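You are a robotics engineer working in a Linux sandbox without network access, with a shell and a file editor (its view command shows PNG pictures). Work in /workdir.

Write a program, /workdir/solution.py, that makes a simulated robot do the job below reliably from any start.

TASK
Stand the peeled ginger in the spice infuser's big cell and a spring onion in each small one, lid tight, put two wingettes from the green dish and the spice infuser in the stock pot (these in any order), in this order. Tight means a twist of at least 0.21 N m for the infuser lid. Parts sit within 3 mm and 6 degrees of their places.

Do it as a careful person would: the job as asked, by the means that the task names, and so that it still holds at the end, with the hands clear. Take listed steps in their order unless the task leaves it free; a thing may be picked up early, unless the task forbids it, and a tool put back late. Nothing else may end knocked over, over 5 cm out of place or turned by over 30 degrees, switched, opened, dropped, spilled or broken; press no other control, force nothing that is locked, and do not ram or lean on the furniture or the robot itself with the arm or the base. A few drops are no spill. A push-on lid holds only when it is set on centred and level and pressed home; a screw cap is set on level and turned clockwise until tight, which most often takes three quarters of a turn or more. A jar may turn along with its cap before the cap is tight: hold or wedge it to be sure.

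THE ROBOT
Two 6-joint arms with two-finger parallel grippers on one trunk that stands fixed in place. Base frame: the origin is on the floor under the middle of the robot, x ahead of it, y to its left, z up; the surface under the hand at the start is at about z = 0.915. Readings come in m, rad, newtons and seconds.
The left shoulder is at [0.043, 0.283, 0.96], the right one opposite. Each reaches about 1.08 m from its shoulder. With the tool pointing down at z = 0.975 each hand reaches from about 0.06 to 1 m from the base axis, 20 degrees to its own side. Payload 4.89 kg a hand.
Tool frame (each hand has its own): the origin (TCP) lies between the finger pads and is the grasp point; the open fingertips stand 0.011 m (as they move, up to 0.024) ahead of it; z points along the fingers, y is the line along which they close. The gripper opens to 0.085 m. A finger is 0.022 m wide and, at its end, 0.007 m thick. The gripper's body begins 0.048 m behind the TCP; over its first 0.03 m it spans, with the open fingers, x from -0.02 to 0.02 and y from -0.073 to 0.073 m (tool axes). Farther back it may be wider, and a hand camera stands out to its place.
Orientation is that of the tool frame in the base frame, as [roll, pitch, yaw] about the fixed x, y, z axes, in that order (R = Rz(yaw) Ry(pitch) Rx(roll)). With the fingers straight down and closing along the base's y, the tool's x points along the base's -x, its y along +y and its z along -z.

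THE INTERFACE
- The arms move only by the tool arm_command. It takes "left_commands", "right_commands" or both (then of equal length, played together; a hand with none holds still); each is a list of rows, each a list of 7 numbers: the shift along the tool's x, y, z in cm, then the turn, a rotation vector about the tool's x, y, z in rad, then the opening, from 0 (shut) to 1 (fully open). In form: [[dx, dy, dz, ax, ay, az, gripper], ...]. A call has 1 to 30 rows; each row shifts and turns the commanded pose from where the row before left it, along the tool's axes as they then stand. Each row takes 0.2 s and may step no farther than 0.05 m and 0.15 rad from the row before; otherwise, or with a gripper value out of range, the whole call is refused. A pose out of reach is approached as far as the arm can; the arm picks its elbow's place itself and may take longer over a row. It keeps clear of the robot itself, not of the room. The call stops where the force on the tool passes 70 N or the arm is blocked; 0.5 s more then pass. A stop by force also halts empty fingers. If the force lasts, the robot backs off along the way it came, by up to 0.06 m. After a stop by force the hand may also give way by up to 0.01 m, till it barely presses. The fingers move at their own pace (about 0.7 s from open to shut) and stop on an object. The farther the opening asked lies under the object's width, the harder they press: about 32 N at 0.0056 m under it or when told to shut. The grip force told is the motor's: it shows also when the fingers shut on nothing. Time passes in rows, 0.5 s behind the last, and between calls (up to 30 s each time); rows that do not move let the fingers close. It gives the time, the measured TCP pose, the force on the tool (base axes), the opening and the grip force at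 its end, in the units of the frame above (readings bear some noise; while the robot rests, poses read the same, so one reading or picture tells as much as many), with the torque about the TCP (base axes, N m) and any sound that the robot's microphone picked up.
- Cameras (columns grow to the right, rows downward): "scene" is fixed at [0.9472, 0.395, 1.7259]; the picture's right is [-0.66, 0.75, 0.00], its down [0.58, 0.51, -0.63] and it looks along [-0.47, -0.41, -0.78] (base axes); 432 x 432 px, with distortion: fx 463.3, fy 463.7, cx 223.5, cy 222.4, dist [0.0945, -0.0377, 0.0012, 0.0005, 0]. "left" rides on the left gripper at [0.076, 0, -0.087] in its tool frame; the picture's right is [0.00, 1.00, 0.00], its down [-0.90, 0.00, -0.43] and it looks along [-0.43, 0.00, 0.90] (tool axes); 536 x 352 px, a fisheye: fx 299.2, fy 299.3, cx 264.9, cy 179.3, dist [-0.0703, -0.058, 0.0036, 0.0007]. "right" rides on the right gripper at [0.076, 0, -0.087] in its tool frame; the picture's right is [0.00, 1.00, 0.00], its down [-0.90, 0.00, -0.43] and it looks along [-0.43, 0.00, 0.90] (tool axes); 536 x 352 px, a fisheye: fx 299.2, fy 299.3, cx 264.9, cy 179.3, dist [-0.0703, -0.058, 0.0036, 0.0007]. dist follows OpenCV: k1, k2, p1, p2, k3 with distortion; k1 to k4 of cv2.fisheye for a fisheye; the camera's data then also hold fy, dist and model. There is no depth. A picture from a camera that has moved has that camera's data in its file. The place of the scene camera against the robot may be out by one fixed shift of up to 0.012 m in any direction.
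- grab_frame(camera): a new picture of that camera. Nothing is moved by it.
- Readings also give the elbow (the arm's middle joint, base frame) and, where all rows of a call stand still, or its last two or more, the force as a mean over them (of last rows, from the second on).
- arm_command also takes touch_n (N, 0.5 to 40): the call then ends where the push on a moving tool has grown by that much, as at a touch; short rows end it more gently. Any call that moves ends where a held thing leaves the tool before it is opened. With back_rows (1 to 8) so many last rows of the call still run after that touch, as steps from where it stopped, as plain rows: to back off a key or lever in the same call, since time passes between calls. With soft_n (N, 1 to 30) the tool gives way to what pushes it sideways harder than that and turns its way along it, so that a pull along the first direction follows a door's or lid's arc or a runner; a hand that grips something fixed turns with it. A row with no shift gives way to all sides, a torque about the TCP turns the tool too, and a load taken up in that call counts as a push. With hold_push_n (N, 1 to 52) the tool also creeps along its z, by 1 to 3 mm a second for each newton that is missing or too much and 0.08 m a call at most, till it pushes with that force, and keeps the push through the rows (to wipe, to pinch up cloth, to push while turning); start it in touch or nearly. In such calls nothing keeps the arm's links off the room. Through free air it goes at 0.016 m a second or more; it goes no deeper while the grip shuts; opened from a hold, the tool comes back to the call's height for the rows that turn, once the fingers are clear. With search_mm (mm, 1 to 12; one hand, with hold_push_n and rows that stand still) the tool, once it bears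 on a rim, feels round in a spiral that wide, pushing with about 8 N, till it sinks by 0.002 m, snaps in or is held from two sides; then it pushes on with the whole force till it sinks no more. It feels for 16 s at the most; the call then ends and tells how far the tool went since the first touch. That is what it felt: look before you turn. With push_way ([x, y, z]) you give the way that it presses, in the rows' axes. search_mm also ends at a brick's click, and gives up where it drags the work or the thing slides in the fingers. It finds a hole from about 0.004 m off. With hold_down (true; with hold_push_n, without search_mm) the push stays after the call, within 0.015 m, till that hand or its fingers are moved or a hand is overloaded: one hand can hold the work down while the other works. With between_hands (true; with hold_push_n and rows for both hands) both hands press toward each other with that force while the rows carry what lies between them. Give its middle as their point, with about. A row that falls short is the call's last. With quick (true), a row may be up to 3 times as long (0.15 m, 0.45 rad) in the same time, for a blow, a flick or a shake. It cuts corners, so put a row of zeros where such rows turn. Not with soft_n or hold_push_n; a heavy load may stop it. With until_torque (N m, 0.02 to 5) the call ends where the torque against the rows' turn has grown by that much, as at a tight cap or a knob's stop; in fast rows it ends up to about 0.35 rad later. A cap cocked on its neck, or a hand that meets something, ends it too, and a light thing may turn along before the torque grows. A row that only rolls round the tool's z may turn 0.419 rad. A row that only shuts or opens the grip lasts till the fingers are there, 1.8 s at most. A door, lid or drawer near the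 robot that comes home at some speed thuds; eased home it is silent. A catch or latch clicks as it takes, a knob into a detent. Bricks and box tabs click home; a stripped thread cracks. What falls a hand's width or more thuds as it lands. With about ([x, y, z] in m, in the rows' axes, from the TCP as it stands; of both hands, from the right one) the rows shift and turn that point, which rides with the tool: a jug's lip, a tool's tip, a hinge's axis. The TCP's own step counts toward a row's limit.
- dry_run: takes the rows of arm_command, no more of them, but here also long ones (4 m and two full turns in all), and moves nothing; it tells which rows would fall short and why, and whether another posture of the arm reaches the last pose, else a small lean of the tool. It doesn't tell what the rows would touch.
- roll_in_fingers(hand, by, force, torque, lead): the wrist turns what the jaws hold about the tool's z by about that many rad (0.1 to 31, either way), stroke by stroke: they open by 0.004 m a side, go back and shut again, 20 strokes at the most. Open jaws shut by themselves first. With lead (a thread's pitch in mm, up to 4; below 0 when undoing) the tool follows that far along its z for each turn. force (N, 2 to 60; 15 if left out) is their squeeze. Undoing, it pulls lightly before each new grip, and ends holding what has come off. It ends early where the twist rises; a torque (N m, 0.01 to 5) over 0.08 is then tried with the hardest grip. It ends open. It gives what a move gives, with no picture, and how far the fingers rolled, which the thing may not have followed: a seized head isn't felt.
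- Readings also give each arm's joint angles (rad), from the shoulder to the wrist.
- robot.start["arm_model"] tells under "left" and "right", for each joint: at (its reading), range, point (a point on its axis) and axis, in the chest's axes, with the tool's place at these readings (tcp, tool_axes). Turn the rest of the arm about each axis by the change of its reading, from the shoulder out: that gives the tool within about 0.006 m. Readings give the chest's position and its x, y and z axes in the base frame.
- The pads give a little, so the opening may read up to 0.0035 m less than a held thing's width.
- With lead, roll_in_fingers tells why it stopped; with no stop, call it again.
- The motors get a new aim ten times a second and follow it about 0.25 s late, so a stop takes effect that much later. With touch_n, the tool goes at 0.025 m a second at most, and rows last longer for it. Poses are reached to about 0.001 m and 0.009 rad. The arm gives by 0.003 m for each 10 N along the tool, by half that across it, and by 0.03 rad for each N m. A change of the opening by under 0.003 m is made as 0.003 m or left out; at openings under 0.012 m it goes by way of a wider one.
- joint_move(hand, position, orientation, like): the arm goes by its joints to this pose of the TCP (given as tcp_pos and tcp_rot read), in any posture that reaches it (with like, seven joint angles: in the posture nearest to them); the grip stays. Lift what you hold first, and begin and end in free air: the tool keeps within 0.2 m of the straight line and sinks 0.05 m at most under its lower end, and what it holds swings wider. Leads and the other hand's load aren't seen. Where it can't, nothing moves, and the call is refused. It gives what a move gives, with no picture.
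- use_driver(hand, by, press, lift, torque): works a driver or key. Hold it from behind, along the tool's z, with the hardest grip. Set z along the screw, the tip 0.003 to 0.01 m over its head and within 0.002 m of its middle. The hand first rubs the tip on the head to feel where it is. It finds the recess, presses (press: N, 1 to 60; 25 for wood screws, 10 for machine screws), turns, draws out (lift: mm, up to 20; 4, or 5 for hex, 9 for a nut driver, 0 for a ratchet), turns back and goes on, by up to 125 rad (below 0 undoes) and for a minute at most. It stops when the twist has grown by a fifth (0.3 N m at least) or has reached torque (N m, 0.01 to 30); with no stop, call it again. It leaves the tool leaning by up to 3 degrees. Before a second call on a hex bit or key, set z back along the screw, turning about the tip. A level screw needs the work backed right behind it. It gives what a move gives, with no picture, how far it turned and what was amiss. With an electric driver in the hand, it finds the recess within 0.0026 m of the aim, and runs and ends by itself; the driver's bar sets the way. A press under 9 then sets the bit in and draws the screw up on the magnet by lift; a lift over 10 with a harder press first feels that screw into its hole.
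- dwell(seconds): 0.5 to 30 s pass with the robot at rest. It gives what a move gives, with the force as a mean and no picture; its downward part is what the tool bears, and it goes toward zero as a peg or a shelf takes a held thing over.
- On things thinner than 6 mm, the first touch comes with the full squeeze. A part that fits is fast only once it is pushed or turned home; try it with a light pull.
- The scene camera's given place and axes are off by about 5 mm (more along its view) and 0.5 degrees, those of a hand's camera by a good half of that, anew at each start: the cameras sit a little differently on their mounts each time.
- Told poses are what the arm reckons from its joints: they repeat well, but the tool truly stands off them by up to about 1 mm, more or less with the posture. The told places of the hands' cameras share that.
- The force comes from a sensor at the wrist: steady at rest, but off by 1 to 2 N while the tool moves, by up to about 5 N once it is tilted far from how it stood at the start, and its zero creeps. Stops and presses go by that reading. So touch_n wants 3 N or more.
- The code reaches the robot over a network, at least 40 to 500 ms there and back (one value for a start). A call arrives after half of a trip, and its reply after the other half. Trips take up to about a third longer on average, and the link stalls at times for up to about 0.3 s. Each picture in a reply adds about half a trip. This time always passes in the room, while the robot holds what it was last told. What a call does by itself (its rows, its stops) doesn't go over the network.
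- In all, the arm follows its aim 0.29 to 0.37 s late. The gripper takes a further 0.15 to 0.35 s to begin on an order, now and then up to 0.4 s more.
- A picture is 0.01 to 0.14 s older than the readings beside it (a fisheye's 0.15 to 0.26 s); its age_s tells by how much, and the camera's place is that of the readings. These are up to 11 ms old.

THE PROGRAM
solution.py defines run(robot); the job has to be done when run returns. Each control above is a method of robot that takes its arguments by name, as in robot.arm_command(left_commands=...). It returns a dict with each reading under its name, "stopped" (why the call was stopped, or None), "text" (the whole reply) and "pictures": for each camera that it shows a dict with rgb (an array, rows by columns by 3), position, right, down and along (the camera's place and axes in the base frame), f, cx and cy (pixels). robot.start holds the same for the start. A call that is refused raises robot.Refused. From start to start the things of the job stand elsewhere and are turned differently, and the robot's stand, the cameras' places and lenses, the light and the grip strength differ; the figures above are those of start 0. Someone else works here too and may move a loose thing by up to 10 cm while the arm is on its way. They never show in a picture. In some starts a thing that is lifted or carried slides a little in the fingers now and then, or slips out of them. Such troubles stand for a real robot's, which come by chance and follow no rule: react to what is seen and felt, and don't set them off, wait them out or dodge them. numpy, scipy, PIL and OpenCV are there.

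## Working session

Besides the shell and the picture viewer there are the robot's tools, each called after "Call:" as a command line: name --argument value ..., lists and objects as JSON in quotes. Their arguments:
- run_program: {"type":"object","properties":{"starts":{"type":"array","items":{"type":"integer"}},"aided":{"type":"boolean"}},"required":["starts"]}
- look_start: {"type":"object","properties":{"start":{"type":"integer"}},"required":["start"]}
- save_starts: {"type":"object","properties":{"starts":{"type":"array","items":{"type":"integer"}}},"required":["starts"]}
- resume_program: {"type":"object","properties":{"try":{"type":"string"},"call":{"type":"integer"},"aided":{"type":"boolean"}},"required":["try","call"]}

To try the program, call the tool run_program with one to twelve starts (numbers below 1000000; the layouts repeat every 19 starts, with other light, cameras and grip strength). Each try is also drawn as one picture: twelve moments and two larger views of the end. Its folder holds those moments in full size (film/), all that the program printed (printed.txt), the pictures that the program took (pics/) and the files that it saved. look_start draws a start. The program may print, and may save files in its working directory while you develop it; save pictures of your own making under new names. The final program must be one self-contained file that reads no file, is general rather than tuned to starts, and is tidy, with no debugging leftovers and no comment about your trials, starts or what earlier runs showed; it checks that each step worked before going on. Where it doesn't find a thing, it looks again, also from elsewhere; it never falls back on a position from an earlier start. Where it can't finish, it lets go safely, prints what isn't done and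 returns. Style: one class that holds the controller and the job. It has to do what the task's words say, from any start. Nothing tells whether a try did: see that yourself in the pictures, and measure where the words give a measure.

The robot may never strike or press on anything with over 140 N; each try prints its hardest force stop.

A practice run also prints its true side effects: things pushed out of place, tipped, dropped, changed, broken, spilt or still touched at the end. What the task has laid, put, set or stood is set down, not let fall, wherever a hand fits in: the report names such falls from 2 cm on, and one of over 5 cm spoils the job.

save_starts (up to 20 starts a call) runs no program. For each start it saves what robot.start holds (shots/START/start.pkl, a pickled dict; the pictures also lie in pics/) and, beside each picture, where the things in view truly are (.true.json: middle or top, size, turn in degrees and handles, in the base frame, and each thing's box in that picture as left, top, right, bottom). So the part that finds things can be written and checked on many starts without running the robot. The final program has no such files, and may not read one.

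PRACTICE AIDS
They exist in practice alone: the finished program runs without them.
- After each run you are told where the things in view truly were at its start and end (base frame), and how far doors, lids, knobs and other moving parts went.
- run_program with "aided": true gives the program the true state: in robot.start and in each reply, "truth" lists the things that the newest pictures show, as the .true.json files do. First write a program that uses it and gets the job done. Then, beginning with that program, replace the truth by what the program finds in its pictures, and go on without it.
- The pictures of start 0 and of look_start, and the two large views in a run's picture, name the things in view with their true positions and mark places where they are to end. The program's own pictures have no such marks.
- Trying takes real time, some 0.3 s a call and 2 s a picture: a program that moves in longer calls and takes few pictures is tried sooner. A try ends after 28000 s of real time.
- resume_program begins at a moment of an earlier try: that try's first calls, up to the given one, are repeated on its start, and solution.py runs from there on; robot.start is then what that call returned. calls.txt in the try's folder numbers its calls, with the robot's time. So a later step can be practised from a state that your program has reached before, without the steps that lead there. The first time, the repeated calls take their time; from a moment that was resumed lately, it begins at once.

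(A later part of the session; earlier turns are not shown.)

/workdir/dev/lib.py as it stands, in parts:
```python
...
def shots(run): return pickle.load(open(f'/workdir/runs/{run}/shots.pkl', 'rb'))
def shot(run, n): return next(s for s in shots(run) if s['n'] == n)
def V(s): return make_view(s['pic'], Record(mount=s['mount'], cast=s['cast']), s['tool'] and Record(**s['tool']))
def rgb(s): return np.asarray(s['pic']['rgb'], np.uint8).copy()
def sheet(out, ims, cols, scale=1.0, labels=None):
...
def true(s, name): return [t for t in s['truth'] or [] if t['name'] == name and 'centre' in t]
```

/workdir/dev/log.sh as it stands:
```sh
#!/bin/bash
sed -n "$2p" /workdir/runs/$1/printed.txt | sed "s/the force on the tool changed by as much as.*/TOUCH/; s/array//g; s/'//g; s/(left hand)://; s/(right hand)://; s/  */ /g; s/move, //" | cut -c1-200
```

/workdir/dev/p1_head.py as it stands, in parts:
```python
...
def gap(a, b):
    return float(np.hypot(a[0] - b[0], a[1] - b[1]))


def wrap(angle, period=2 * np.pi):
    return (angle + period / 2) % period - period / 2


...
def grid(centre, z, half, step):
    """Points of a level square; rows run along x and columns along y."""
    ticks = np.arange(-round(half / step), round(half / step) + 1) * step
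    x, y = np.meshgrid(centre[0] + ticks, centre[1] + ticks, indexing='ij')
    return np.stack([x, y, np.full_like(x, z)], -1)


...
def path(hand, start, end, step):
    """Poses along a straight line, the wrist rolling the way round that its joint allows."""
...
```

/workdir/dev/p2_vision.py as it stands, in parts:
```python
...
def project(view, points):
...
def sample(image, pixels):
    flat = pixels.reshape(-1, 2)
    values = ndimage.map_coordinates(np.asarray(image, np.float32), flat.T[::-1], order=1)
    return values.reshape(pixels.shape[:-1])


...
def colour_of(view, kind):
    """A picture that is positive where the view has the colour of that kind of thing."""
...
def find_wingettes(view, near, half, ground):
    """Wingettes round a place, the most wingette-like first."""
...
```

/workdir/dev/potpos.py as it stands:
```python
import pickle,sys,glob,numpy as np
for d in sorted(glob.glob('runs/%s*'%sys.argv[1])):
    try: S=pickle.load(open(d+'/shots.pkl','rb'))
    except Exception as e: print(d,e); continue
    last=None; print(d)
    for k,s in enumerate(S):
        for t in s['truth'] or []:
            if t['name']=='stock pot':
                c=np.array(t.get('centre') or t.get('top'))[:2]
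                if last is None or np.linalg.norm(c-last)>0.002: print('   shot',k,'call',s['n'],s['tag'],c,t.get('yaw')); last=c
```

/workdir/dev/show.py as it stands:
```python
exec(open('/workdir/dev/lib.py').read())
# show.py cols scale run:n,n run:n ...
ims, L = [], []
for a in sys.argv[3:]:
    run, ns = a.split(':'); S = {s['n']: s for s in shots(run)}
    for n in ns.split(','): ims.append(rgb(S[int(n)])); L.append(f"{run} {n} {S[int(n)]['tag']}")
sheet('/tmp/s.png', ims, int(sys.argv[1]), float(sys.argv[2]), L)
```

```bash
cd /workdir; for s in 19 20 23 24 25 28 29 30 31 34; do echo "== $s $(python3 dev/potpos.py 015_start$s | sed -n 2p | grep -o '\[.*')"; awk '/STEP stow_infuser/{f=1} /STEP stow_wingette/{f=0} f' runs/015_start$s/printed.txt | grep "choose stow_inf\|lower_into_pot\|'stow_infuser', 'att\|'lower'\] 3[0-9]" | sed "s/the force on the tool changed by as much as.*/TOUCH/; s/array//g; s/'//g; s/(right hand)://; s/  */ /g; s/move, //; s/ w 0.02.. ....//; s/right //; s/{[a-z_]*: .}//" | cut -c1-135 | head -4; done
```

```text
== 19 [ 0.68  -0.217] -90.0
[123 276s] choose stow_infuser (([ 0.7298, -0.156 , 1.0131]), (-2.3561944901923457, ([0.1414, 0.1414])), cost, 3.6, gap, 0.0061) 0.0s
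[129 303s] [lower_into_pot] 27  off [-1.3 -1. 11.6] z 1.0847 F [-0.8, 0.3, -0.6] Mz -0.01 row 27 TOUCH
[130 309s] [stow_infuser, attempt] 28  off [ 4.4 4.9 -39.8] z 1.0449 F [-2.5, -1.6, -0.2] Mz 0.03 
[140 329s] choose stow_infuser (([ 0.7245, -0.1383, 1.0131]), (-2.0943951023931957, ([0.1 , 0.1732])), cost, 4.79, gap, 0.0077) 0.0s
== 20 [ 0.73  -0.317] -90.0
[121 299s] choose stow_infuser (([ 0.7814, -0.2561, 1.0131]), (-2.3561944901923457, ([0.1414, 0.1414])), cost, 4.2, gap, 0.0061) 0.0s
[128 328s] [lower_into_pot] 27  off [-1.6 -2.2 15.4] z 1.0885 F [0.1, -0.7, -2.1] Mz 0.0 row 26 TOUCH
[129 334s] [stow_infuser, attempt] 28  off [ 4.6 4.4 -42.1] z 1.0464 F [-1.0, -3.1, -0.7] Mz -0.02 
[141 371s] choose stow_infuser (([ 0.7858, -0.2503, 1.0131]), (-2.3561944901923457, ([0.1414, 0.1414])), cost, 4.03, gap, 0.0061) 0.0s
== 23 [ 0.68  -0.267] -90.0
[119 307s] choose stow_infuser (([ 0.7291, -0.2065, 1.0131]), (-2.3561944901923457, ([0.1414, 0.1414])), cost, 2.93, gap, 0.0061) 0.0s
[126 337s] [lower_into_pot] 27  off [-0.5 -1. 2.9] z 1.076 F [-2.0, -2.5, -0.2] Mz 0.01 
[127 342s] [lower] 36  off [-0.6 -0.5 35.9] z 1.044 F [-1.3, -1.2, -1.7] Mz 0.01 row 21 TOUCH
[128 348s] [stow_infuser, attempt] 28  off [ 4. 4.4 -29.8] z 1.0142 F [0.2, -0.2, 1.7] Mz 0.03 
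== 24 [ 0.721 -0.253] -90.0
[151 353s] choose stow_infuser (([ 0.6883, -0.3351, 1.0131]), (-2.0943951023931957, ([-0.1 , -0.1732])), cost, 7.73, gap, 0.007) 0.0s
[158 379s] [lower_into_pot] 27  off [ 5.4 8.4 51.1] z 1.1242 F [-0.4, 1.3, -2.2] Mz 0.01 row 18 TOUCH
[159 386s] [stow_infuser, attempt] 28  off [ -3.8 -6.4 -37. ] z 1.0872 F [-1.0, -0.2, -1.6] Mz 0.05 
[169 409s] choose stow_infuser (([ 0.7677, -0.2025, 1.0131]), (-2.3561944901923457, ([0.1414, 0.1414])), cost, 4.45, gap, 0.0061) 0.0s
== 25 [ 0.83  -0.217] -90.0
[170 405s] choose stow_infuser (([ 0.8808, -0.1608, 1.0131]), (-2.0943951023931957, ([0.1 , 0.1732])), cost, 4.93, gap, 0.0072) 0.0s
[176 432s] [lower_into_pot] 29  off [-0.1 -0.9 -0. ] z 1.0731 F [-1.2, 0.0, -1.2] Mz -0.03 
[178 441s] [lower] 35  off [-0.3 -1.6 5. ] z 1.0131 F [-0.9, 0.0, 1.0] Mz -0.02 row 5 TOUCH
== 28 [ 0.874 -0.212] -88.0
[119 302s] choose stow_infuser (([ 0.922 , -0.1512, 1.0132]), (-2.3561944901923457, ([0.2121, 0.2121])), cost, 6.65, gap, 0.0061) 0.0s
[127 345s] [lower_into_pot] 29  off [-2.3 -2.3 9.8] z 1.083 F [0.1, -0.3, -1.9] Mz 0.0 row 29 TOUCH
[128 351s] [stow_infuser, attempt] 28  off [ 6.2 5.4 -36.8] z 1.0462 F [-3.5, -4.0, 0.5] Mz 0.03 
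[141 371s] choose stow_infuser (([ 0.7362, -0.1384, 1.0123]), (0.0, ([0., 0.])), cost, 4.6, gap, 0.0055) 0.0s
== 29 [ 0.73  -0.167] -90.0
[131 291s] choose stow_infuser (([ 0.7804, -0.107 , 1.0131]), (-2.3561944901923457, ([0.1414, 0.1414])), cost, 3.6, gap, 0.0061) 0.0s
[137 317s] [lower_into_pot] 27  off [-0.7 -0.8 7.4] z 1.0805 F [0.9, 0.0, -0.3] Mz 0.04 row 27 TOUCH
[138 324s] [stow_infuser, attempt] 28  off [ 3.5 4.5 -27.8] z 1.0527 F [-0.5, -0.3, -0.9] Mz 0.01 
[150 360s] choose stow_infuser (([ 0.7844, -0.102 , 1.0131]), (-2.3561944901923457, ([0.1414, 0.1414])), cost, 2.75, gap, 0.0061) 0.0s
== 30 [ 0.88  -0.117] -90.0
[119 318s] choose stow_infuser (([ 0.9293, -0.0607, 1.013 ]), (-2.617993877991495, ([0.3464, 0.2 ])), cost, 7.22, gap, 0.0062) 0.0s
[125 346s] [lower_into_pot] 29  off [-0.6 -0.6 1.5] z 1.0745 F [-2.6, -2.5, -0.8] Mz -0.01 
[126 354s] [lower] 36  off [-1.3 0.3 15.3] z 1.0233 F [0.9, 0.3, -3.1] Mz -0.05 row 30 TOUCH
[127 360s] [stow_infuser, attempt] 28  off [ 6.2 2.6 -11.8] z 1.0115 F [2.3, -1.4, 3.6] Mz -0.02 
== 31 [ 0.876 -0.205] -90.0
[119 292s] choose stow_infuser (([ 0.9244, -0.1446, 1.0132]), (-2.3561944901923457, ([0.2121, 0.2121])), cost, 4.02, gap, 0.0061) 0.0s
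[125 319s] [lower_into_pot] 30  off [-1.4 -0.4 4.5] z 1.0777 F [1.6, -0.2, -0.2] Mz 0.01 row 30 TOUCH
[126 326s] [stow_infuser, attempt] 28  off [ 3.4 4. -21. ] z 1.0567 F [-1.4, -2.0, -0.5] Mz 0.04 
[136 348s] choose stow_infuser (([ 0.9257, -0.1393, 1.013 ]), (-2.617993877991495, ([0.3464, 0.2 ])), cost, 4.31, gap, 0.0061) 0.0s
== 34 [ 0.68  -0.217] -90.0
[127 299s] choose stow_infuser (([ 0.7305, -0.1568, 1.0131]), (-2.3561944901923457, ([0.1414, 0.1414])), cost, 3.09, gap, 0.0061) 0.0s
[133 326s] [lower_into_pot] 27  off [-1. -1.1 1.7] z 1.0748 F [-2.3, -2.6, -0.2] Mz -0.01 
[135 335s] [lower] 36  off [-0.9 -0.6 5.6] z 1.0137 F [-0.6, -1.6, 0.8] Mz 0.02 row 6 TOUCH
```

```bash
cd /workdir; cat > /tmp/a.py <<'E'
exec(open('dev/lib.py').read())
ims=[]
for run,which in (('015_start34',(1,2,3)),('015_start30',(1,2,3))):
    S=[s for s in shots(run) if s['tag'].startswith('view_pot')]
    for k in which:
        s=S[k]; v=V(s); p=np.array(true(s,'stock pot')[0]['centre'])
        g=grid(p,0.945,0.13,0.0006); px=project(v,g).astype(np.float32)
        im=cv2.remap(rgb(s),px[...,0],px[...,1],cv2.INTER_CUBIC)
        ims.append(im[::-1,::-1].copy())
        print(run,k,[(t['name'][:9],np.round((np.array(t['centre'])-[p[0],p[1],0.92])*1000).astype(int).tolist(),t.get('yaw'),t.get('tilt')) for t in s['truth'] if 'centre' in t and gap(t['centre'],p)<0.12 and 'piece' not in t['name']])
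print([t for t in s['truth'] if t['name'] in('stock pot','chicken wing')][:3])
sheet('/tmp/s.png',ims,3,0.9)
E
python3 /tmp/a.py
```

```text
015_start34 1 [('stock pot', [0, 0, 83], -90.0, 0), ('chicken w', [-47, -37, 20], None, None), ('chicken w', [59, 6, 16], None, None)]
015_start34 2 [('spice inf', [53, 62, 30], -80.0, 0), ('infuser l', [53, 62, 65], -65.0, 0), ('stock pot', [0, 0, 83], -90.0, 0), ('chicken w', [-47, -37, 20], None, None), ('chicken w', [61, 2, 16], None, None)]
015_start34 3 [('spice inf', [53, 62, 30], -80.0, 0), ('infuser l', [53, 62, 65], -65.0, 0), ('wingette', [-71, 13, 11], -23.0, 0), ('stock pot', [0, 0, 83], -90.0, 0), ('chicken w', [-46, -43, 20], None, None), ('chicken w', [61, 2, 16], None, None)]
015_start30 1 [('stock pot', [0, 0, 83], -90.0, 0), ('chicken w', [-47, -37, 20], None, None), ('chicken w', [59, 6, 16], None, None)]
015_start30 2 [('spice inf', [55, 57, 30], -63.0, 0), ('infuser l', [55, 57, 65], -153.0, 0), ('stock pot', [0, 0, 83], -91.0, 0), ('chicken w', [-48, -37, 20], None, None), ('chicken w', [62, -6, 16], None, None)]
015_start30 3 [('spice inf', [55, 57, 30], -63.0, 0), ('infuser l', [55, 57, 65], -153.0, 0), ('wingette', [7, 5, 11], 76.0, 2), ('stock pot', [0, 0, 83], -91.0, 0), ('chicken w', [-51, -39, 20], None, None), ('chicken w', [69, -7, 16], None, None)]
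[{'name': 'stock pot', 'top': [0.887, -0.111, 0.92], 'size': [0.169, 0.169], 'yaw': -91.0}, {'name': 'stock pot', 'centre': [0.887, -0.111, 1.003], 'size': [0.255, 0.32, 0.175], 'yaw': -91.0, 'tilt': 0, 'foot_top_z': [0.915, 1.09], 'handles': [[1.037, -0.095, 1.057], [0.737, -0.127, 1.057]]}, {'name': 'chicken wing', 'centre': [0.836, -0.15, 0.94], 'corners': [[0.861, -0.191, 0.959], [0.85, -0.112, 0.941], [0.791, -0.141, 0.931], [0.849, -0.2, 0.96]], 'top_z': 0.968}]
```

View /tmp/s.png

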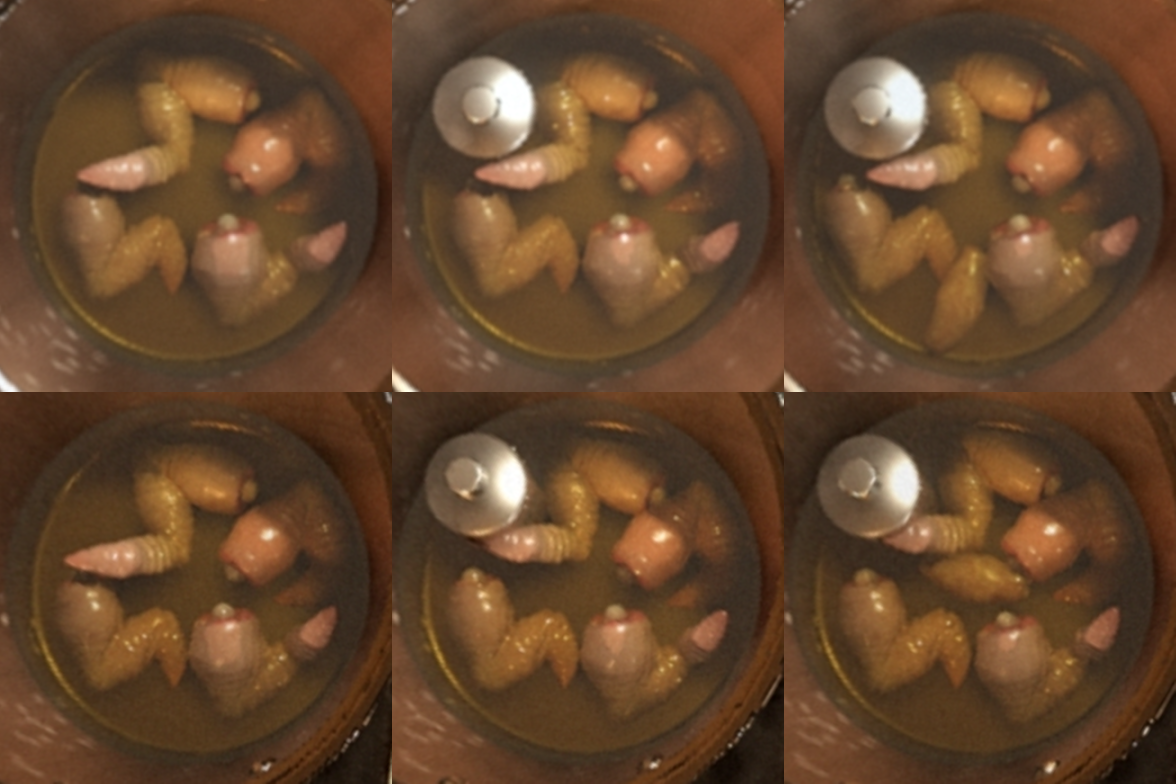

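```bash
cd /workdir; for s in 25 31; do echo "== $s"; grep -n "Trying\|While" runs/015_start$s/printed.txt | cut -c1-150 | head -8; done; n=$(grep -n "STEP stow_wing" runs/015_start31/printed.txt | tail -1 | cut -d: -f1); bash dev/log.sh 015_start31 $n,$((n+26)) | grep -v "choose plan" | cut -c1-170
```

```text
== 25
40:Trying again: stopped in row 15 (left hand): the held thing left the tool; the commanded pose is now the measured one.
112:Trying again: the lid does not go into its place.
171:Trying again: stopped in row 30 (right hand): the held thing left the tool; the commanded pose is now the measured one.
173:While freeing the hands: stopped in row 1 (right hand): the held thing left the tool; the commanded pose is now the measured one.
174:Trying again: the wingette slipped out of the fingers.
== 31
103:Trying again: the infuser does not come down to the floor of the pot.
117:Trying again: the infuser does not come down to the floor of the pot.
131:Trying again: the infuser does not come down to the floor of the pot.
163:Trying again: the wingette slipped out of the fingers.
202:Trying again: the wingette is not to be seen.
222:Trying again: the wingette is not to be seen.
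242:Trying again: the wingette is not to be seen.
262:Trying again: the wingette is not to be seen.
[239 708s] STEP stow_wingette
[242 716s] spot wingette None
[244 719s] spot wingette None
[246 722s] spot wingette None
[248 726s] spot wingette None
[250 729s] spot wingette None
[252 732s] spot wingette None
[254 736s] spot wingette None
[257 746s] spot wingette None
[259 749s] spot wingette None
[261 754s] spot wingette None
[263 759s] spot wingette None
[266 769s] spot wingette None
[268 774s] spot wingette None
[270 780s] spot wingette None
Trying again: the wingette is not to be seen.
[271 782s] left [set_fingers] 1 {} off [ 0.3 -0.2 0.1] z 1.1207 F [0.4, 0.4, -0.4] Mz -0.02 w 0.0851 0.0 
[272 783s] left [rise] 1 {} off [ 0.3 -0.1 0. ] z 1.1207 F [0.0, 0.3, 0.0] Mz 0.0 w 0.0851 0.1 
[273 785s] right [set_fingers] 1 {} off [-0.3 0.4 -1.1] z 1.1587 F [-0.2, -0.2, 1.1] Mz 0.01 w 0.0568 0.1 
[274 786s] right [rise] 1 {} off [-0.2 0.3 -0.8] z 1.1587 F [-0.4, 0.3, 1.1] Mz 0.02 w 0.0568 0.0 
[275 787s] right [go] 1 {} off [ 0.1 -0.4 -0.5] z 1.1595 F [-0.7, -0.6, 0.9] Mz 0.0 w 0.0568 0.0 
[277 789s] spot wingette None
[279 792s] spot wingette None
[281 795s] spot wingette None
[283 798s] spot wingette None
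[285 802s] spot wingette None
[287 805s] spot wingette None
```

```bash
cd /workdir; n=$(grep -n "STEP stow_wing" runs/015_start25/printed.txt | head -1 | cut -d: -f1); bash dev/log.sh 015_start25 $n,$((n+60)) | grep -v "choose plan" | cut -c1-150 | grep -v "File\|\^\^"
```

```text
[180 447s] STEP stow_wingette
[183 456s] spot wingette (([0.9023, 0.2196]), yaw, -82, tilt, 0.0, {score: 0.8127}, err [-0.7 0.6] true z 0.931 yaw -82.0 tilt 0)
[185 464s] spot wingette (([0.9023, 0.2186]), yaw, -82, tilt, 0.0, {score: 0.8717}, err [-0.7 -0.4] true z 0.931 yaw -82.0 tilt 0)
[186 470s] left [lower] 20 {touch_n: 4} off [-0.1 0.8 0.1] z 0.9465 F [-0.8, 0.7, 0.7] Mz 0.0 w 0.0499 0.1 
[187 472s] left [set_fingers] 1 {} off [-0.2 0.7 0.2] z 0.9466 F [-1.0, 0.4, 2.6] Mz 0.0 w 0.0331 5.4 
[187 472s] choose set_down left (([0.6924, 0.1326, 0.9496]), (-2.356194490192345, ([ 0.0283, -0.0283])), cost, 2.41, gap, 0.1031) 0.0s
[189 480s] left [lower] 15 {touch_n: 3} off [-0.6 0.3 6. ] z 0.9496 F [-0.2, 0.8, 1.1] Mz 0.01 w 0.0331 5.5 row 13 TOUCH
[190 481s] left [set_fingers] 1 {} off [-0.4 0.2 0. ] z 0.9496 F [-0.4, 0.7, 0.5] Mz 0.0 w 0.0492 0.0 
[198 504s] spot wingette (([0.692, 0.134]), yaw, 46, tilt, 0.0, {score: 0.8149}, err [1. 2.] true z 0.934 yaw -136.0 tilt 0)
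[199 510s] right [lower] 20 {touch_n: 4} off [0.3 0. 0.3] z 0.9493 F [-0.4, -0.3, 0.3] Mz -0.02 w 0.0499 0.0 
[200 511s] right [set_fingers] 1 {} off [0.2 0. 0.7] z 0.9497 F [-0.1, -0.2, 0.7] Mz 0.0 w 0.0324 8.4 
[200 511s] choose stow_wingette right (([ 0.7629, -0.2039, 0.952 ]), (2.792526803190927, ([-0.18, -0. ])), cost, 4.19, gap, 0.009) 0.0s
[201 522s] right [go] 30 {} off [ 0.1 0.1 -0.2] z 1.1398 F [0.0, -0.2, -0.7] Mz -0.02 w 0.0308 0.0 row 30 the held thing left the tool; the commanded
Trying again: stopped in row 30 the held thing left the tool; the commanded pose is now the measured one.
[202 523s] left [set_fingers] 1 {} off [ 0.1 0.2 -0.6] z 1.1592 F [-0.3, 0.1, -0.2] Mz -0.01 w 0.0616 1.1 row 1 the held thing left the tool; the comm
While freeing the hands: stopped in row 1 the held thing left the tool; the commanded pose is now the measured one.
Trying again: the wingette slipped out of the fingers.
[204 530s] left [set_fingers] 1 {} off [0. 0. 0.] z 1.1592 F [-0.5, 0.8, -0.1] Mz 0.01 w 0.0731 0.1 
[205 531s] left [rise] 1 {} off [0. 0. 0.] z 1.1592 F [-0.4, 0.6, 0.3] Mz 0.01 w 0.0731 0.1 
[206 532s] right [set_fingers] 1 {} off [0. 0. 0.] z 1.16 F [0.4, -0.1, -0.1] Mz 0.01 w 0.0428 0.0 
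[207 534s] right [rise] 1 {} off [0. 0. 0.] z 1.16 F [0.0, 0.0, -0.3] Mz 0.0 w 0.0428 0.0 
[208 535s] right [go] 1 {} off [ 0. 0. -0.1] z 1.1599 F [0.1, 0.0, -0.1] Mz -0.01 w 0.0428 0.0 
[210 539s] spot wingette (([0.8403, 0.2156]), yaw, -90, tilt, 0.0, {score: 0.8105}, err [1.3 1.6] true z 0.931 yaw -90.0 tilt 0)
[211 545s] left [lower] 21 {touch_n: 4} off [ 0.1 -0.3 0.6] z 0.9466 F [-0.8, 0.9, 0.0] Mz 0.0 w 0.0504 0.2 
[212 546s] left [set_fingers] 1 {} off [ 0.1 -0.2 0.8] z 0.9469 F [-0.9, 0.7, 0.6] Mz -0.01 w 0.032 4.7 
[212 546s] choose set_down left (([0.693 , 0.132 , 0.9499]), (-2.356194490192345, ([0., 0.])), cost, 2.39, gap, 0.1604) 0.0s
[214 553s] left [lower] 14 {touch_n: 3} off [-0.2 -0.5 5.8] z 0.9497 F [-0.8, 0.1, 0.3] Mz 0.0 w 0.032 5.3 row 13 TOUCH
[215 554s] left [set_fingers] 1 {} off [-0.2 -0.4 0. ] z 0.9497 F [-0.6, 0.1, -0.1] Mz 0.02 w 0.0483 0.1 
[223 577s] spot wingette (([0.694, 0.132]), yaw, 42, tilt, 0.0, {score: 0.7737}, err [2. 1.] true z 0.934 yaw -135.0 tilt 0)
[224 582s] right [lower] 20 {touch_n: 4} off [1.1 0.5 1.2] z 0.9502 F [-0.4, -0.2, 0.5] Mz -0.01 w 0.0499 0.1 
[225 584s] right [set_fingers] 1 {} off [0.9 0.5 1.3] z 0.9505 F [-0.6, 0.1, 0.9] Mz -0.01 w 0.0324 6.4 
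[225 584s] choose stow_wingette right (([ 0.8382, -0.2963, 0.9536]), (-1.396263401595464, ([-0.18, -0.18])), cost, 4.05, gap, 0.01) 0.0s
[228 602s] right [lower_into_pot] 29 {touch_n: 5} off [0.1 1.9 0.9] z 1.0145 F [-0.7, 2.3, -0.1] Mz -0.06 w 0.032 5.3 
[229 605s] right [lower] 35 {touch_n: 4} off [-0.5 0.7 57.2] z 1.0058 F [-0.2, 0.1, -0.1] Mz 0.0 w 0.032 4.5 row 9 TOUCH
Traceback (most recent call last):
AttributeError: types.SimpleNamespace object has no attribute bottom
```

```bash
cd /workdir; bash dev/log.sh 015_start31 155,163 | grep -v "choose plan" | cut -c1-170; echo; bash dev/log.sh 015_start25 34,56 | grep -v "choose plan\|cells" | cut -c1-170; grep -h "held thing left\|slipped" runs/01*/printed.txt | grep -c Trying; grep "held thing left" runs/0*/printed.txt | grep -v "Trying\|While" | sed "s/the commanded.*//; s/runs.//; s/.printed.txt//; s/  */ /g" | cut -c1-170
```

```text
[195 570s] left [lower] 15 {touch_n: 3} off [ 0.2 -0.3 5.8] z 0.951 F [-1.1, 0.0, 0.1] Mz 0.06 w 0.0333 3.2 row 14 TOUCH
[196 571s] left [set_fingers] 1 {} off [ 0.1 -0.3 0. ] z 0.951 F [-1.4, -0.1, 0.0] Mz 0.06 w 0.0496 0.1 
[205 600s] spot wingette (([0.743, 0.137]), yaw, 22, tilt, 0.0, {score: 0.8488}, err [-0. 3.] true z 0.934 yaw -159.0 tilt 0)
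[206 605s] right [lower] 19 {touch_n: 4} off [-0.5 0.7 0.5] z 0.9508 F [0.3, -0.3, 0.6] Mz 0.0 w 0.0496 0.1 
[207 606s] right [set_fingers] 1 {} off [-0.4 0.6 0.6] z 0.951 F [0.8, -0.4, 1.2] Mz 0.02 w 0.0329 3.5 
[207 606s] choose stow_wingette right (([ 0.8784, -0.1946, 0.9575]), (-1.7453292519943295, ([0.18, 0.18])), cost, 5.02, gap, 0.0233) 0.0s
Trying again: the wingette slipped out of the fingers.

[52 128s] spot onion (([0.737 , 0.1035]), yaw, -42, tilt, 0.0, {misfit: 0.0004}, err [1. 0.5] true z 0.947 yaw -90.0 tilt 0)
[53 134s] left [lower] 20 {touch_n: 4} off [-0. -0.4 0.5] z 0.9885 F [-0.6, 0.2, -0.1] Mz 0.02 w 0.0375 0.0 
[54 136s] left [set_fingers] 1 {} off [-0. -0.3 0.5] z 0.9886 F [-0.5, 0.0, 0.0] Mz 0.01 w 0.0129 11.6 
[55 140s] left [go] 15 {} off [ 4.7 3.5 -0.6] z 1.046 F [-0.7, 0.6, -0.1] Mz 0.01 w 0.0092 0.0 row 15 the held thing left the tool; the commanded 
Trying again: stopped in row 15 the held thing left the tool; the commanded pose is now the measured one.
[56 141s] left [set_fingers] 1 {} off [0.3 0.2 0. ] z 1.046 F [-0.6, 0.4, 0.0] Mz 0.01 w 0.0212 0.1 
[57 142s] left [rise] 1 {} off [0.5 0.2 0.1] z 1.0501 F [-0.4, 0.3, 0.0] Mz -0.02 w 0.0212 0.0 
[58 143s] right [set_fingers] 1 {} off [0.2 0.4 0. ] z 1.16 F [-0.2, 0.0, -0.6] Mz -0.02 w 0.0851 0.2 
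[59 144s] right [rise] 1 {} off [0.1 0.3 0. ] z 1.16 F [-0.4, -0.1, -0.2] Mz -0.02 w 0.0851 0.1 
[61 148s] spot infuser (([ 0.5318, -0.0003]), yaw, -1, tilt, 0.0, {rim: 0.9888, dividers: 0.6884}, err [-0.2 0.7] true z 0.945 yaw -1.0 tilt 0)
[63 152s] spot onion (([0.6723, 0.1084]), yaw, -75, tilt, 0.0, {misfit: 0.0006}, err [0.3 1.4] true z 0.947 yaw -90.0 tilt 0)
[64 158s] left [lower] 20 {touch_n: 4} off [0.6 0. 0.4] z 0.9884 F [-0.6, -0.3, 0.0] Mz -0.01 w 0.0368 0.1 
[65 160s] left [set_fingers] 1 {} off [0.5 0. 0.3] z 0.9884 F [-0.5, -0.2, 0.2] Mz -0.02 w 0.0129 15.1 
[67 165s] spot infuser (([ 0.5319, -0.0007]), yaw, -1, tilt, 0.0, {rim: 0.9837, dividers: 0.8925}, err [-0.1 0.3] true z 0.945 yaw -1.0 tilt 0)
[67 165s] seat foot [ 1.25 0. 65.4 ]
[68 172s] left [seat] 27 {touch_n: 3} off [0.2 0. 0. ] z 1.0 F [-0.2, 0.0, 0.6] Mz 0.01 w 0.0129 14.3 
[69 174s] left [set_fingers] 1 {} off [0.3 0.1 0. ] z 1.0 F [0.0, -0.1, 0.4] Mz 0.0 w 0.0253 0.1 
[72 178s] spot infuser (([ 0.5322, -0.0002]), yaw, -1, tilt, 0.0, {rim: 0.986, dividers: 0.7375}, err [0.2 0.8] true z 0.945 yaw 0.0 tilt 0)
12
009_start0:STOP stopped in row 2 (left hand): the held thing left the tool; the comman
014_start0:[116 278s] left ['move', 'go'] 13 {} off [ 0.2 -0.4 -0.7] z 1.0459 F [0.2, 0.4, -0.7] Mz -0.01 w 0.008 0.0 row 13 (left hand): the held thing left the tool; 
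014_start7:[178 390s] left ['move', 'set_fingers'] 1 {} off [-0.3 -0.4 0.3] z 0.9463 F [-0.3, -0.3, -0.2] Mz -0.01 w 0.0403 0.0 row 1 (left hand): the held thing left the
015_start22:[54 124s] left ['move', 'go'] 16 {} off [-0.7 0.2 -0.9] z 1.0454 F [0.1, 0.0, -0.3] Mz 0.01 w 0.0084 0.0 row 16 (left hand): the held thing left the tool; 
015_start24:[66 161s] left ['move', 'go'] 16 {} off [27. 28. -0.3] z 1.0455 F [0.5, 0.1, -0.2] Mz 0.02 w 0.0095 0.0 row 14 (left hand): the held thing left the tool; 
015_start24:[88 205s] left ['move', 'go'] 14 {} off [ 6. 0.8 -0.3] z 1.0459 F [-0.2, -0.1, -0.7] Mz 0.02 w 0.0092 0.0 row 14 (left hand): the held thing left the tool; 
015_start24:[246 618s] right ['move', 'set_fingers'] 1 {} off [-0.4 0.1 0. ] z 0.9492 F [-0.4, -0.6, 0.5] Mz 0.01 w 0.0317 8.9 row 1 (right hand): the held thing left the
015_start25:[55 140s] left ['move', 'go'] 15 {} off [ 4.7 3.5 -0.6] z 1.046 F [-0.7, 0.6, -0.1] Mz 0.01 w 0.0092 0.0 row 15 (left hand): the held thing left the tool; 
015_start25:[201 522s] right ['move', 'go'] 30 {} off [ 0.1 0.1 -0.2] z 1.1398 F [0.0, -0.2, -0.7] Mz -0.02 w 0.0308 0.0 row 30 (right hand): the held thing left the tool
015_start25:[202 523s] left ['move', 'set_fingers'] 1 {} off [ 0.1 0.2 -0.6] z 1.1592 F [-0.3, 0.1, -0.2] Mz -0.01 w 0.0616 1.1 row 1 (right hand): the held thing left th
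015_start28:[132 360s] right ['move', 'go'] 33 {} off [111.2 -51. 152.2] z 1.1826 F [0.0, 0.0, -1.2] Mz 0.0 w 0.0 25.1 row 20 (right hand): the held thing left the tool; 
```

```bash
cd /workdir; bash dev/log.sh 015_start22 1,48 | grep -v "choose plan\|set_fing" | cut -c1-180
```

```text
[0 0s] STEP survey
[4 5s] STEP check_cameras
[13 23s] mount right [-0.6327 -1.7351 6.7096 0.5727 4.3123 0.7084] cast [ 0.0672 -0.1305] [(pot, ([ 0.6652, -0.1587])), (canister, ([0.789 , 0.1637]))] [0.5288 0.2116] [0.693 0.255
[24 45s] mount left [ 0.9528 1.4671 0.1764 -4.3203 4.186 -0.0545] cast [ 0.0483 -0.1151] [(pot, ([ 0.6798, -0.1668])), (canister, ([0.789 , 0.1637]))] [0.5288 0.2116] [0.693 0.2557
[24 45s] STEP bring_infuser
[26 48s] spot ginger (([0.5717, 0.1931]), yaw, -3, tilt, 0.0, {misfit: 0.0003}, err [0.7 0.1] true z 0.947 yaw -4.0 tilt 0)
[26 48s] spot onion (([0.4929, 0.1995]), yaw, -88, tilt, 0.0, {misfit: 0.0005}, err [-1.1 -0.5] true z 0.947 yaw -94.0 tilt 0)
[26 48s] spot lid (([0.5372, 0.2685]), yaw, 0, tilt, 0.0, {score: 0.414}, err [1.2 0.5] true z 0.937 yaw -94.0 tilt 0)
[28 51s] spot infuser (([0.6841, 0.1025]), yaw, 91, tilt, 0.0, {rim: 0.9666, dividers: 0.5329}, err [ 1.1 -0.5] true z 0.945 yaw 92.0 tilt 0)
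 cells [None, None, None, None]
[30 58s] spot infuser (([0.6832, 0.1037]), yaw, 92, tilt, 0.0, {rim: 0.8921, dividers: 0.6238}, err [0.2 0.7] true z 0.945 yaw 92.0 tilt 0)
 cells [None, None, None, None]
[31 65s] left [lower] 24 {touch_n: 4} off [-0.2 0.2 -0.2] z 0.9709 F [-0.3, -0.4, 0.0] Mz 0.02 w 0.0785 0.0 
[32 67s] choose set_down left (([0.3488, 0. , 0.9712]), (-0.7853981633974485, ([0., 0.])), cost, 0.2, gap, 0.1333) 0.0s
[34 74s] left [lower] 14 {touch_n: 3} off [ 0.6 -0. 6.1] z 0.9713 F [-0.2, -0.7, 0.5] Mz 0.01 w 0.054 33.2 row 13 TOUCH
[36 77s] STEP fill_infuser
[38 80s] spot infuser (([ 0.3496, -0.0001]), yaw, 0, tilt, 0.0, {rim: 0.9565, dividers: 0.916}, err [ 0.6 -0.1] true z 0.945 yaw 0.0 tilt 0)
 cells [None, None, None, None]
[40 84s] spot ginger (([0.5721, 0.1936]), yaw, -5, tilt, 0.0, {misfit: 0.0004}, err [1.1 0.6] true z 0.947 yaw -4.0 tilt 0)
[41 89s] left [lower] 21 {touch_n: 4} off [-0.2 -0. 0.3] z 0.9883 F [0.1, -0.1, 0.2] Mz 0.01 w 0.0403 0.2 
[44 96s] spot infuser (([ 0.3502, -0.0008]), yaw, 1, tilt, 0.0, {rim: 0.8676, dividers: 0.9226}, err [ 1.2 -0.8] true z 0.945 yaw 0.0 tilt 0)
[44 96s] seat foot [-2. 0. 65.4]
[45 103s] left [seat] 27 {touch_n: 3} off [0.3 0.5 0.2] z 1.0002 F [-0.3, -0.3, -0.1] Mz 0.0 w 0.0156 12.5 
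[49 109s] spot infuser (([0.3495, 0.0001]), yaw, 0, tilt, 0.0, {rim: 0.9866, dividers: 0.8582}, err [0.5 0.1] true z 0.945 yaw 0.0 tilt 0)
 cells [(1.1, 0, 0.9), None, None, None]
[51 112s] spot onion (([0.5559, 0.142 ]), yaw, -1, tilt, 0.0, {misfit: 0.0009}, err [1.9 0. ] true z 0.947 yaw -94.0 tilt 0)
[52 118s] left [lower] 20 {touch_n: 4} off [ 0.3 -0.1 0.3] z 0.9883 F [-0.3, -0.2, 0.5] Mz 0.0 w 0.0377 0.0 
[54 124s] left [go] 16 {} off [-0.7 0.2 -0.9] z 1.0454 F [0.1, 0.0, -0.3] Mz 0.01 w 0.0084 0.0 row 16 the held thing left the tool; the commanded 
Trying again: stopped in row 16 the held thing left the tool; the commanded pose is now the measured one.
[56 126s] left [rise] 1 {} off [0.3 0.3 0. ] z 1.05 F [0.1, -0.3, -0.2] Mz 0.0 w 0.0204 0.2 
[58 128s] right [rise] 1 {} off [-0. 0.4 -0.2] z 1.1597 F [-0.3, -0.7, 0.0] Mz 0.01 w 0.0852 0.0 
[60 131s] spot infuser (([0.3494, 0. ]), yaw, 0, tilt, 0.0, {rim: 0.9884, dividers: 0.8929}, err [0.4 0. ] true z 0.945 yaw 0.0 tilt 0)
 cells [(1.1, 0, 0.82), None, None, None]
[62 134s] spot onion (([0.4915, 0.1481]), yaw, 76, tilt, 0.0, {misfit: 0.0007}, err [ 1.5 -1.9] true z 0.947 yaw -94.0 tilt 0)
```

```bash
cd /workdir; cat > /tmp/a.py <<'E'
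exec(open('dev/lib.py').read())
def tr(run,ns,name):
    for s in shots(run):
        if s['n'] in ns: print(run,s['n'],s['tag'][:18],[(t['centre'],t.get('tilt')) for t in true(s,name)])
tr('015_start22',(51,60,62,66,97,99),'spring onion piece')
tr('015_start24',range(60,100),'spring onion piece')
tr('015_start25',(52,61,63),'spring onion piece')
tr('015_start25',range(198,223),'wingette')
tr('015_start31',range(205,228),'wingette')
E
python3 /tmp/a.py; bash dev/log.sh 015_start22 49,60 | grep -v "choose plan\|set_fing" | cut -c1-180; python3 dev/show.py 2 1.1 015_start22:60,66,97,105
```

```text
015_start22 51 pick/fill/fill_inf [([0.494, 0.2, 0.947], 0), ([0.49, 0.15, 0.947], 0), ([0.554, 0.142, 0.947], 0)]
015_start22 60 view_infuser/fill_ [([0.494, 0.2, 0.947], 0), ([0.49, 0.15, 0.947], 0), ([0.372, -0.033, 0.939], 0)]
015_start22 62 pick/fill/fill_inf [([0.494, 0.2, 0.947], 0), ([0.49, 0.15, 0.947], 0), ([0.372, -0.033, 0.939], 0)]
015_start22 66 fill/fill_infuser [([0.494, 0.2, 0.947], 0), ([0.367, -0.031, 1.005], 1), ([0.372, -0.033, 0.939], 0)]
015_start22 97 view_infuser/fill_ [([0.494, 0.2, 0.947], 0), ([0.344, 0.097, 0.939], 0), ([0.372, -0.033, 0.939], 0)]
015_start22 99 pick/fill/fill_inf [([0.494, 0.2, 0.947], 0), ([0.344, 0.097, 0.939], 0), ([0.372, -0.033, 0.939], 0)]
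015_start24 61 view_infuser/fill_ [([0.572, 0.107, 0.947], 0), ([0.572, 0.057, 0.947], 0), ([0.432, -0.014, 0.943], 0)]
015_start24 63 pick/fill/fill_inf [([0.572, 0.107, 0.947], 0), ([0.572, 0.057, 0.947], 0), ([0.432, -0.014, 0.943], 0)]
015_start24 72 view_infuser/fill_ [([0.508, 0.046, 0.939], 0), ([0.572, 0.057, 0.947], 0), ([0.432, -0.014, 0.943], 0)]
015_start24 74 pick/fill/fill_inf [([0.508, 0.046, 0.939], 0), ([0.572, 0.057, 0.947], 0), ([0.432, -0.014, 0.943], 0)]
015_start24 78 fill/fill_infuser [([0.508, 0.046, 0.939], 0), ([0.462, -0.001, 1.006], 1), ([0.432, -0.014, 0.943], 0)]
015_start24 83 view_infuser/fill_ [([0.508, 0.046, 0.939], 0), ([0.442, -0.001, 0.943], 0), ([0.432, -0.014, 0.943], 0)]
015_start24 85 pick/fill/fill_inf [([0.508, 0.046, 0.939], 0), ([0.442, -0.001, 0.943], 0), ([0.432, -0.014, 0.943], 0)]
015_start24 94 view_infuser/fill_ [([0.47, 0.04, 0.939], 0), ([0.442, -0.001, 0.943], 0), ([0.432, -0.014, 0.943], 0)]
015_start24 96 seek/fill/fill_inf [([0.47, 0.04, 0.939], 0), ([0.442, -0.001, 0.943], 0), ([0.432, -0.014, 0.943], 0)]
015_start24 98 seek/fill/fill_inf [([0.47, 0.04, 0.939], 0), ([0.442, -0.001, 0.943], 0), ([0.432, -0.014, 0.943], 0)]
015_start25 52 pick/fill/fill_inf [([0.672, 0.157, 0.947], 0), ([0.672, 0.107, 0.947], 0), ([0.736, 0.103, 0.947], 0)]
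015_start25 61 view_infuser/fill_ [([0.672, 0.157, 0.947], 0), ([0.672, 0.107, 0.947], 0), ([0.591, 0.002, 0.939], 0)]
015_start25 63 pick/fill/fill_inf [([0.672, 0.157, 0.947], 0), ([0.672, 0.107, 0.947], 0), ([0.591, 0.002, 0.939], 0)]
015_start25 198 pick/stow_wingette [([0.691, 0.132, 0.934], 0), ([0.839, 0.214, 0.931], 0)]
015_start25 210 pick/stow_wingette [([0.761, -0.193, 0.936], 134), ([0.839, 0.214, 0.931], 0)]
015_start25 219 view_pot/stow_wing [([0.761, -0.193, 0.936], 134), ([0.692, 0.131, 0.934], 0)]
015_start25 221 stow_wingette [([0.761, -0.193, 0.936], 134), ([0.692, 0.131, 0.934], 0)]
015_start31 205 pick/stow_wingette [([0.743, 0.134, 0.934], 0), ([0.884, 0.214, 0.931], 0)]
015_start31 216 pick/stow_wingette [([0.894, -0.192, 0.949], 55), ([0.884, 0.214, 0.931], 0)]
015_start31 226 view_pot/stow_wing [([0.894, -0.192, 0.949], 55), ([0.743, 0.134, 0.934], 0)]
[63 140s] left [lower] 20 {touch_n: 4} off [ 0.4 -0. 0.4] z 0.9884 F [-0.1, -0.1, 0.3] Mz 0.01 w 0.0372 0.0 
[66 145s] spot infuser (([ 0.3496, -0.0003]), yaw, 0, tilt, 0.0, {rim: 0.9711, dividers: 0.8806}, err [ 0.6 -0.3] true z 0.945 yaw 0.0 tilt 0)
[66 145s] seat foot [-5.5 0. 65.5]
[67 150s] left [seat] 28 {touch_n: 3} off [-0.4 -0.3 34.4] z 1.0344 F [0.1, -0.2, 0.6] Mz 0.01 w 0.0127 11.0 row 17 TOUCH
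[68 150s] left [rise] 1 {} off [-0.4 -0.4 0.2] z 1.0386 F [0.1, -0.2, -0.5] Mz 0.0 w 0.0127 10.9 
[69 152s] left [seat] 17 {touch_n: 3} off [ 0.5 0.3 34.2] z 1.0342 F [0.2, -0.3, 0.9] Mz 0.0 w 0.0127 11.0 row 7 TOUCH
[70 153s] left [rise] 1 {} off [0.3 0.3 0.2] z 1.0384 F [0.0, -0.2, -0.3] Mz -0.01 w 0.0127 10.3 
[71 155s] left [seat] 17 {touch_n: 3} off [-0. -0.2 34.1] z 1.0341 F [0.1, 0.2, 0.7] Mz 0.01 w 0.0127 10.9 row 7 TOUCH
[72 156s] left [rise] 1 {} off [ 0.1 -0.2 0.7] z 1.0388 F [0.2, -0.1, -0.5] Mz -0.01 w 0.0127 11.3 
[73 158s] left [seat] 17 {touch_n: 3} off [ 0.2 0.3 34.3] z 1.0343 F [0.0, -0.3, 0.4] Mz 0.01 w 0.0127 10.5 row 7 TOUCH
```

View /tmp/s.png

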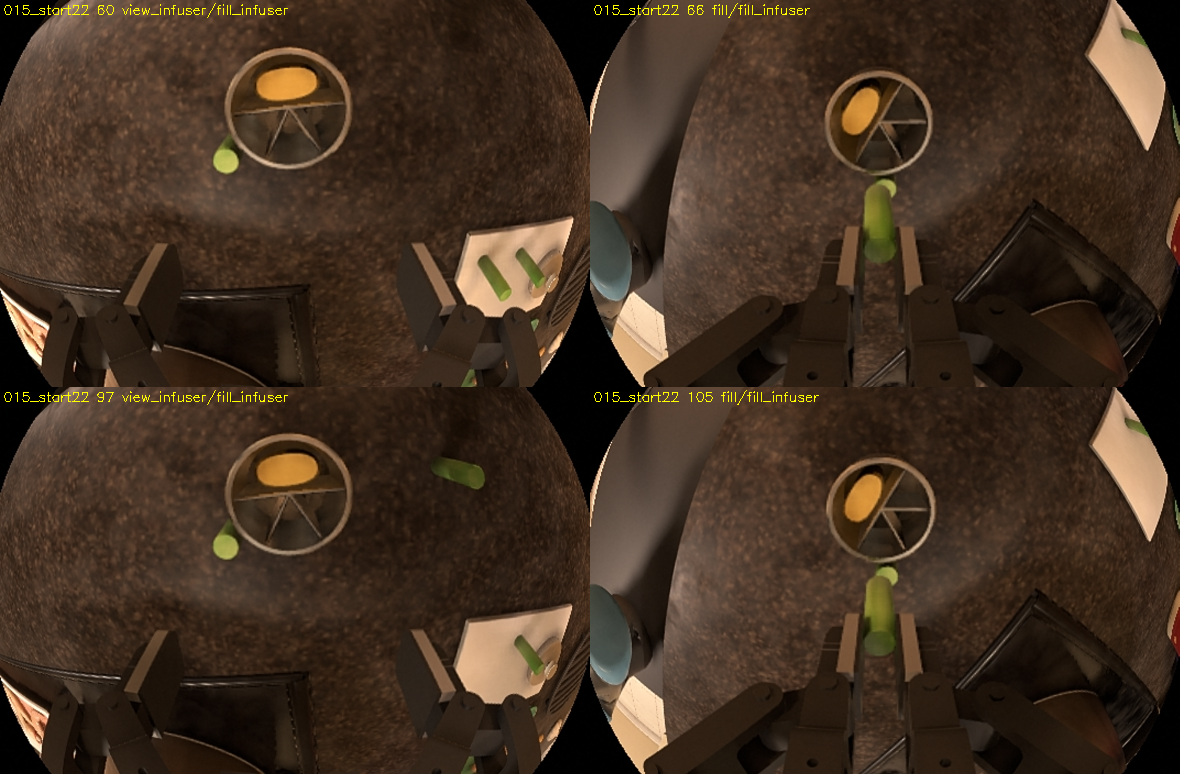

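```bash
cd /workdir; cat > dev/t_wing.py <<'E'
exec(open('/workdir/dev/lib.py').read())
import glob
bad=[];E=[]
for d in sorted(sum((glob.glob('/workdir/runs/%s*'%a) for a in sys.argv[1:]),[])):
    run=os.path.basename(d); seen=set()
    for s in shots(run):
        if not s['tag'].startswith(('pick/stow_wing','stow_wingette','pick/fetch_w','pick/hand')): continue
        v=V(s); tip=s['tool']['position']
        T=[t for t in true(s,'wingette') if t['centre'][1]>-0.02 and t['tilt']<20]
        if not T: continue
        t=min(T,key=lambda t:gap(t['centre'],tip)); c=np.array(t['centre'])
        key=(s['cam'],s['tag'][:5],tuple(c.round(2)))
        if key in seen or sample(v.clear,project(v,c[None]))[0]<1: continue
        seen.add(key)
        f=find_wingettes(v,c[:2]+0.004,0.025,lambda xy:c[2]-0.011)
        e=(gap(f[0].xy,c)*1000,abs(np.degrees(wrap(f[0].yaw-np.radians(t['yaw']),np.pi))),getattr(f[0],'score',0)) if f else (99,99,0)
        E.append((s['cam']=='right',*e))
        if e[0]>4 or e[1]>8: bad.append((run,s,e))
E=np.array(E)
for r in (0,1): 
    e=E[E[:,0]==r]; print(r,len(e),np.percentile(e[:,1],[50,90,100]).round(1),np.percentile(e[:,2],[50,90,100]).round(1),np.percentile(e[:,3],[0,10,50]).round(2))
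print([(r[-7:],s['n'],s['cam'][0],round(e[0]),round(e[1])) for r,s,e in bad])
ims=[];L=[]
for r,s,e in bad[::max(1,len(bad)//4)][:4]:
    ims+=[rgb(s)[:260,100:436],np.uint8(255*(colour_of(V(s),'wingette')>0))[:260,100:436]];L+=[r+' %d'%s['n'],'']
if ims: sheet('/tmp/s.png',ims,4,0.9,L)
E
python3 dev/t_wing.py 015
```

```text
0 19 [2.  2.4 3.2] [0. 3. 3.] [0.73 0.79 0.86]
1 26 [ 3.6 99.  99. ] [ 2. 99. 99.] [0.   0.   0.75]
[('start20', 189, 'r', 99, 99), ('start20', 191, 'r', 99, 99), ('start23', 146, 'r', 99, 99), ('start23', 148, 'r', 25, 47), ('start24', 196, 'r', 4, 3), ('start24', 198, 'r', 9, 5), ('start27', 222, 'r', 99, 99), ('start27', 224, 'r', 99, 99), ('start30', 146, 'r', 4, 0), ('start30', 148, 'r', 4, 0), ('start30', 173, 'r', 6, 4)]
```

View /tmp/s.png

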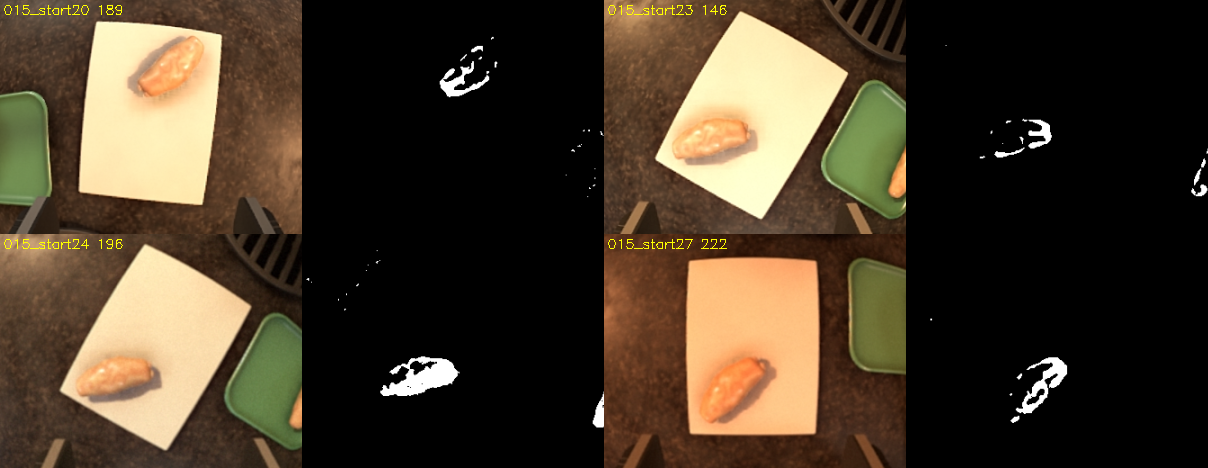

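```bash
cd /workdir; cat > /tmp/a.py <<'E'
exec(open('dev/lib.py').read())
ims=[]
for run,n in (('20',191),('23',148),('24',198),('27',224),('30',173),('25',198),('25',185)):
    s=shot('015_start'+run,n); v=V(s)
    t=min(true(s,'wingette'),key=lambda t:gap(t['centre'],s['tool']['position'])); c=np.array(t['centre'])
    px=project(v,grid(c,c[2],0.065,0.0008)).astype(np.float32)
    R=lambda im:cv2.remap(np.float32(im),px[...,0],px[...,1],cv2.INTER_LINEAR)
    g=lambda a,lo,hi:np.uint8(np.clip((R(a)-lo)/(hi-lo),0,1)*255)
    b=v.light-np.percentile(v.light[v.clear>0],30)
    ims.append([np.uint8(R(rgb(s))),g(v.warm-0.4*v.tint,0,0.5),g(2*v.warm+v.tint,0.3,1.2),g(b,0,2)])
sheet('/tmp/s.png',[i[k] for k in range(4) for i in ims],7,1.0)
E
python3 /tmp/a.py
```

```text
(no output)
```

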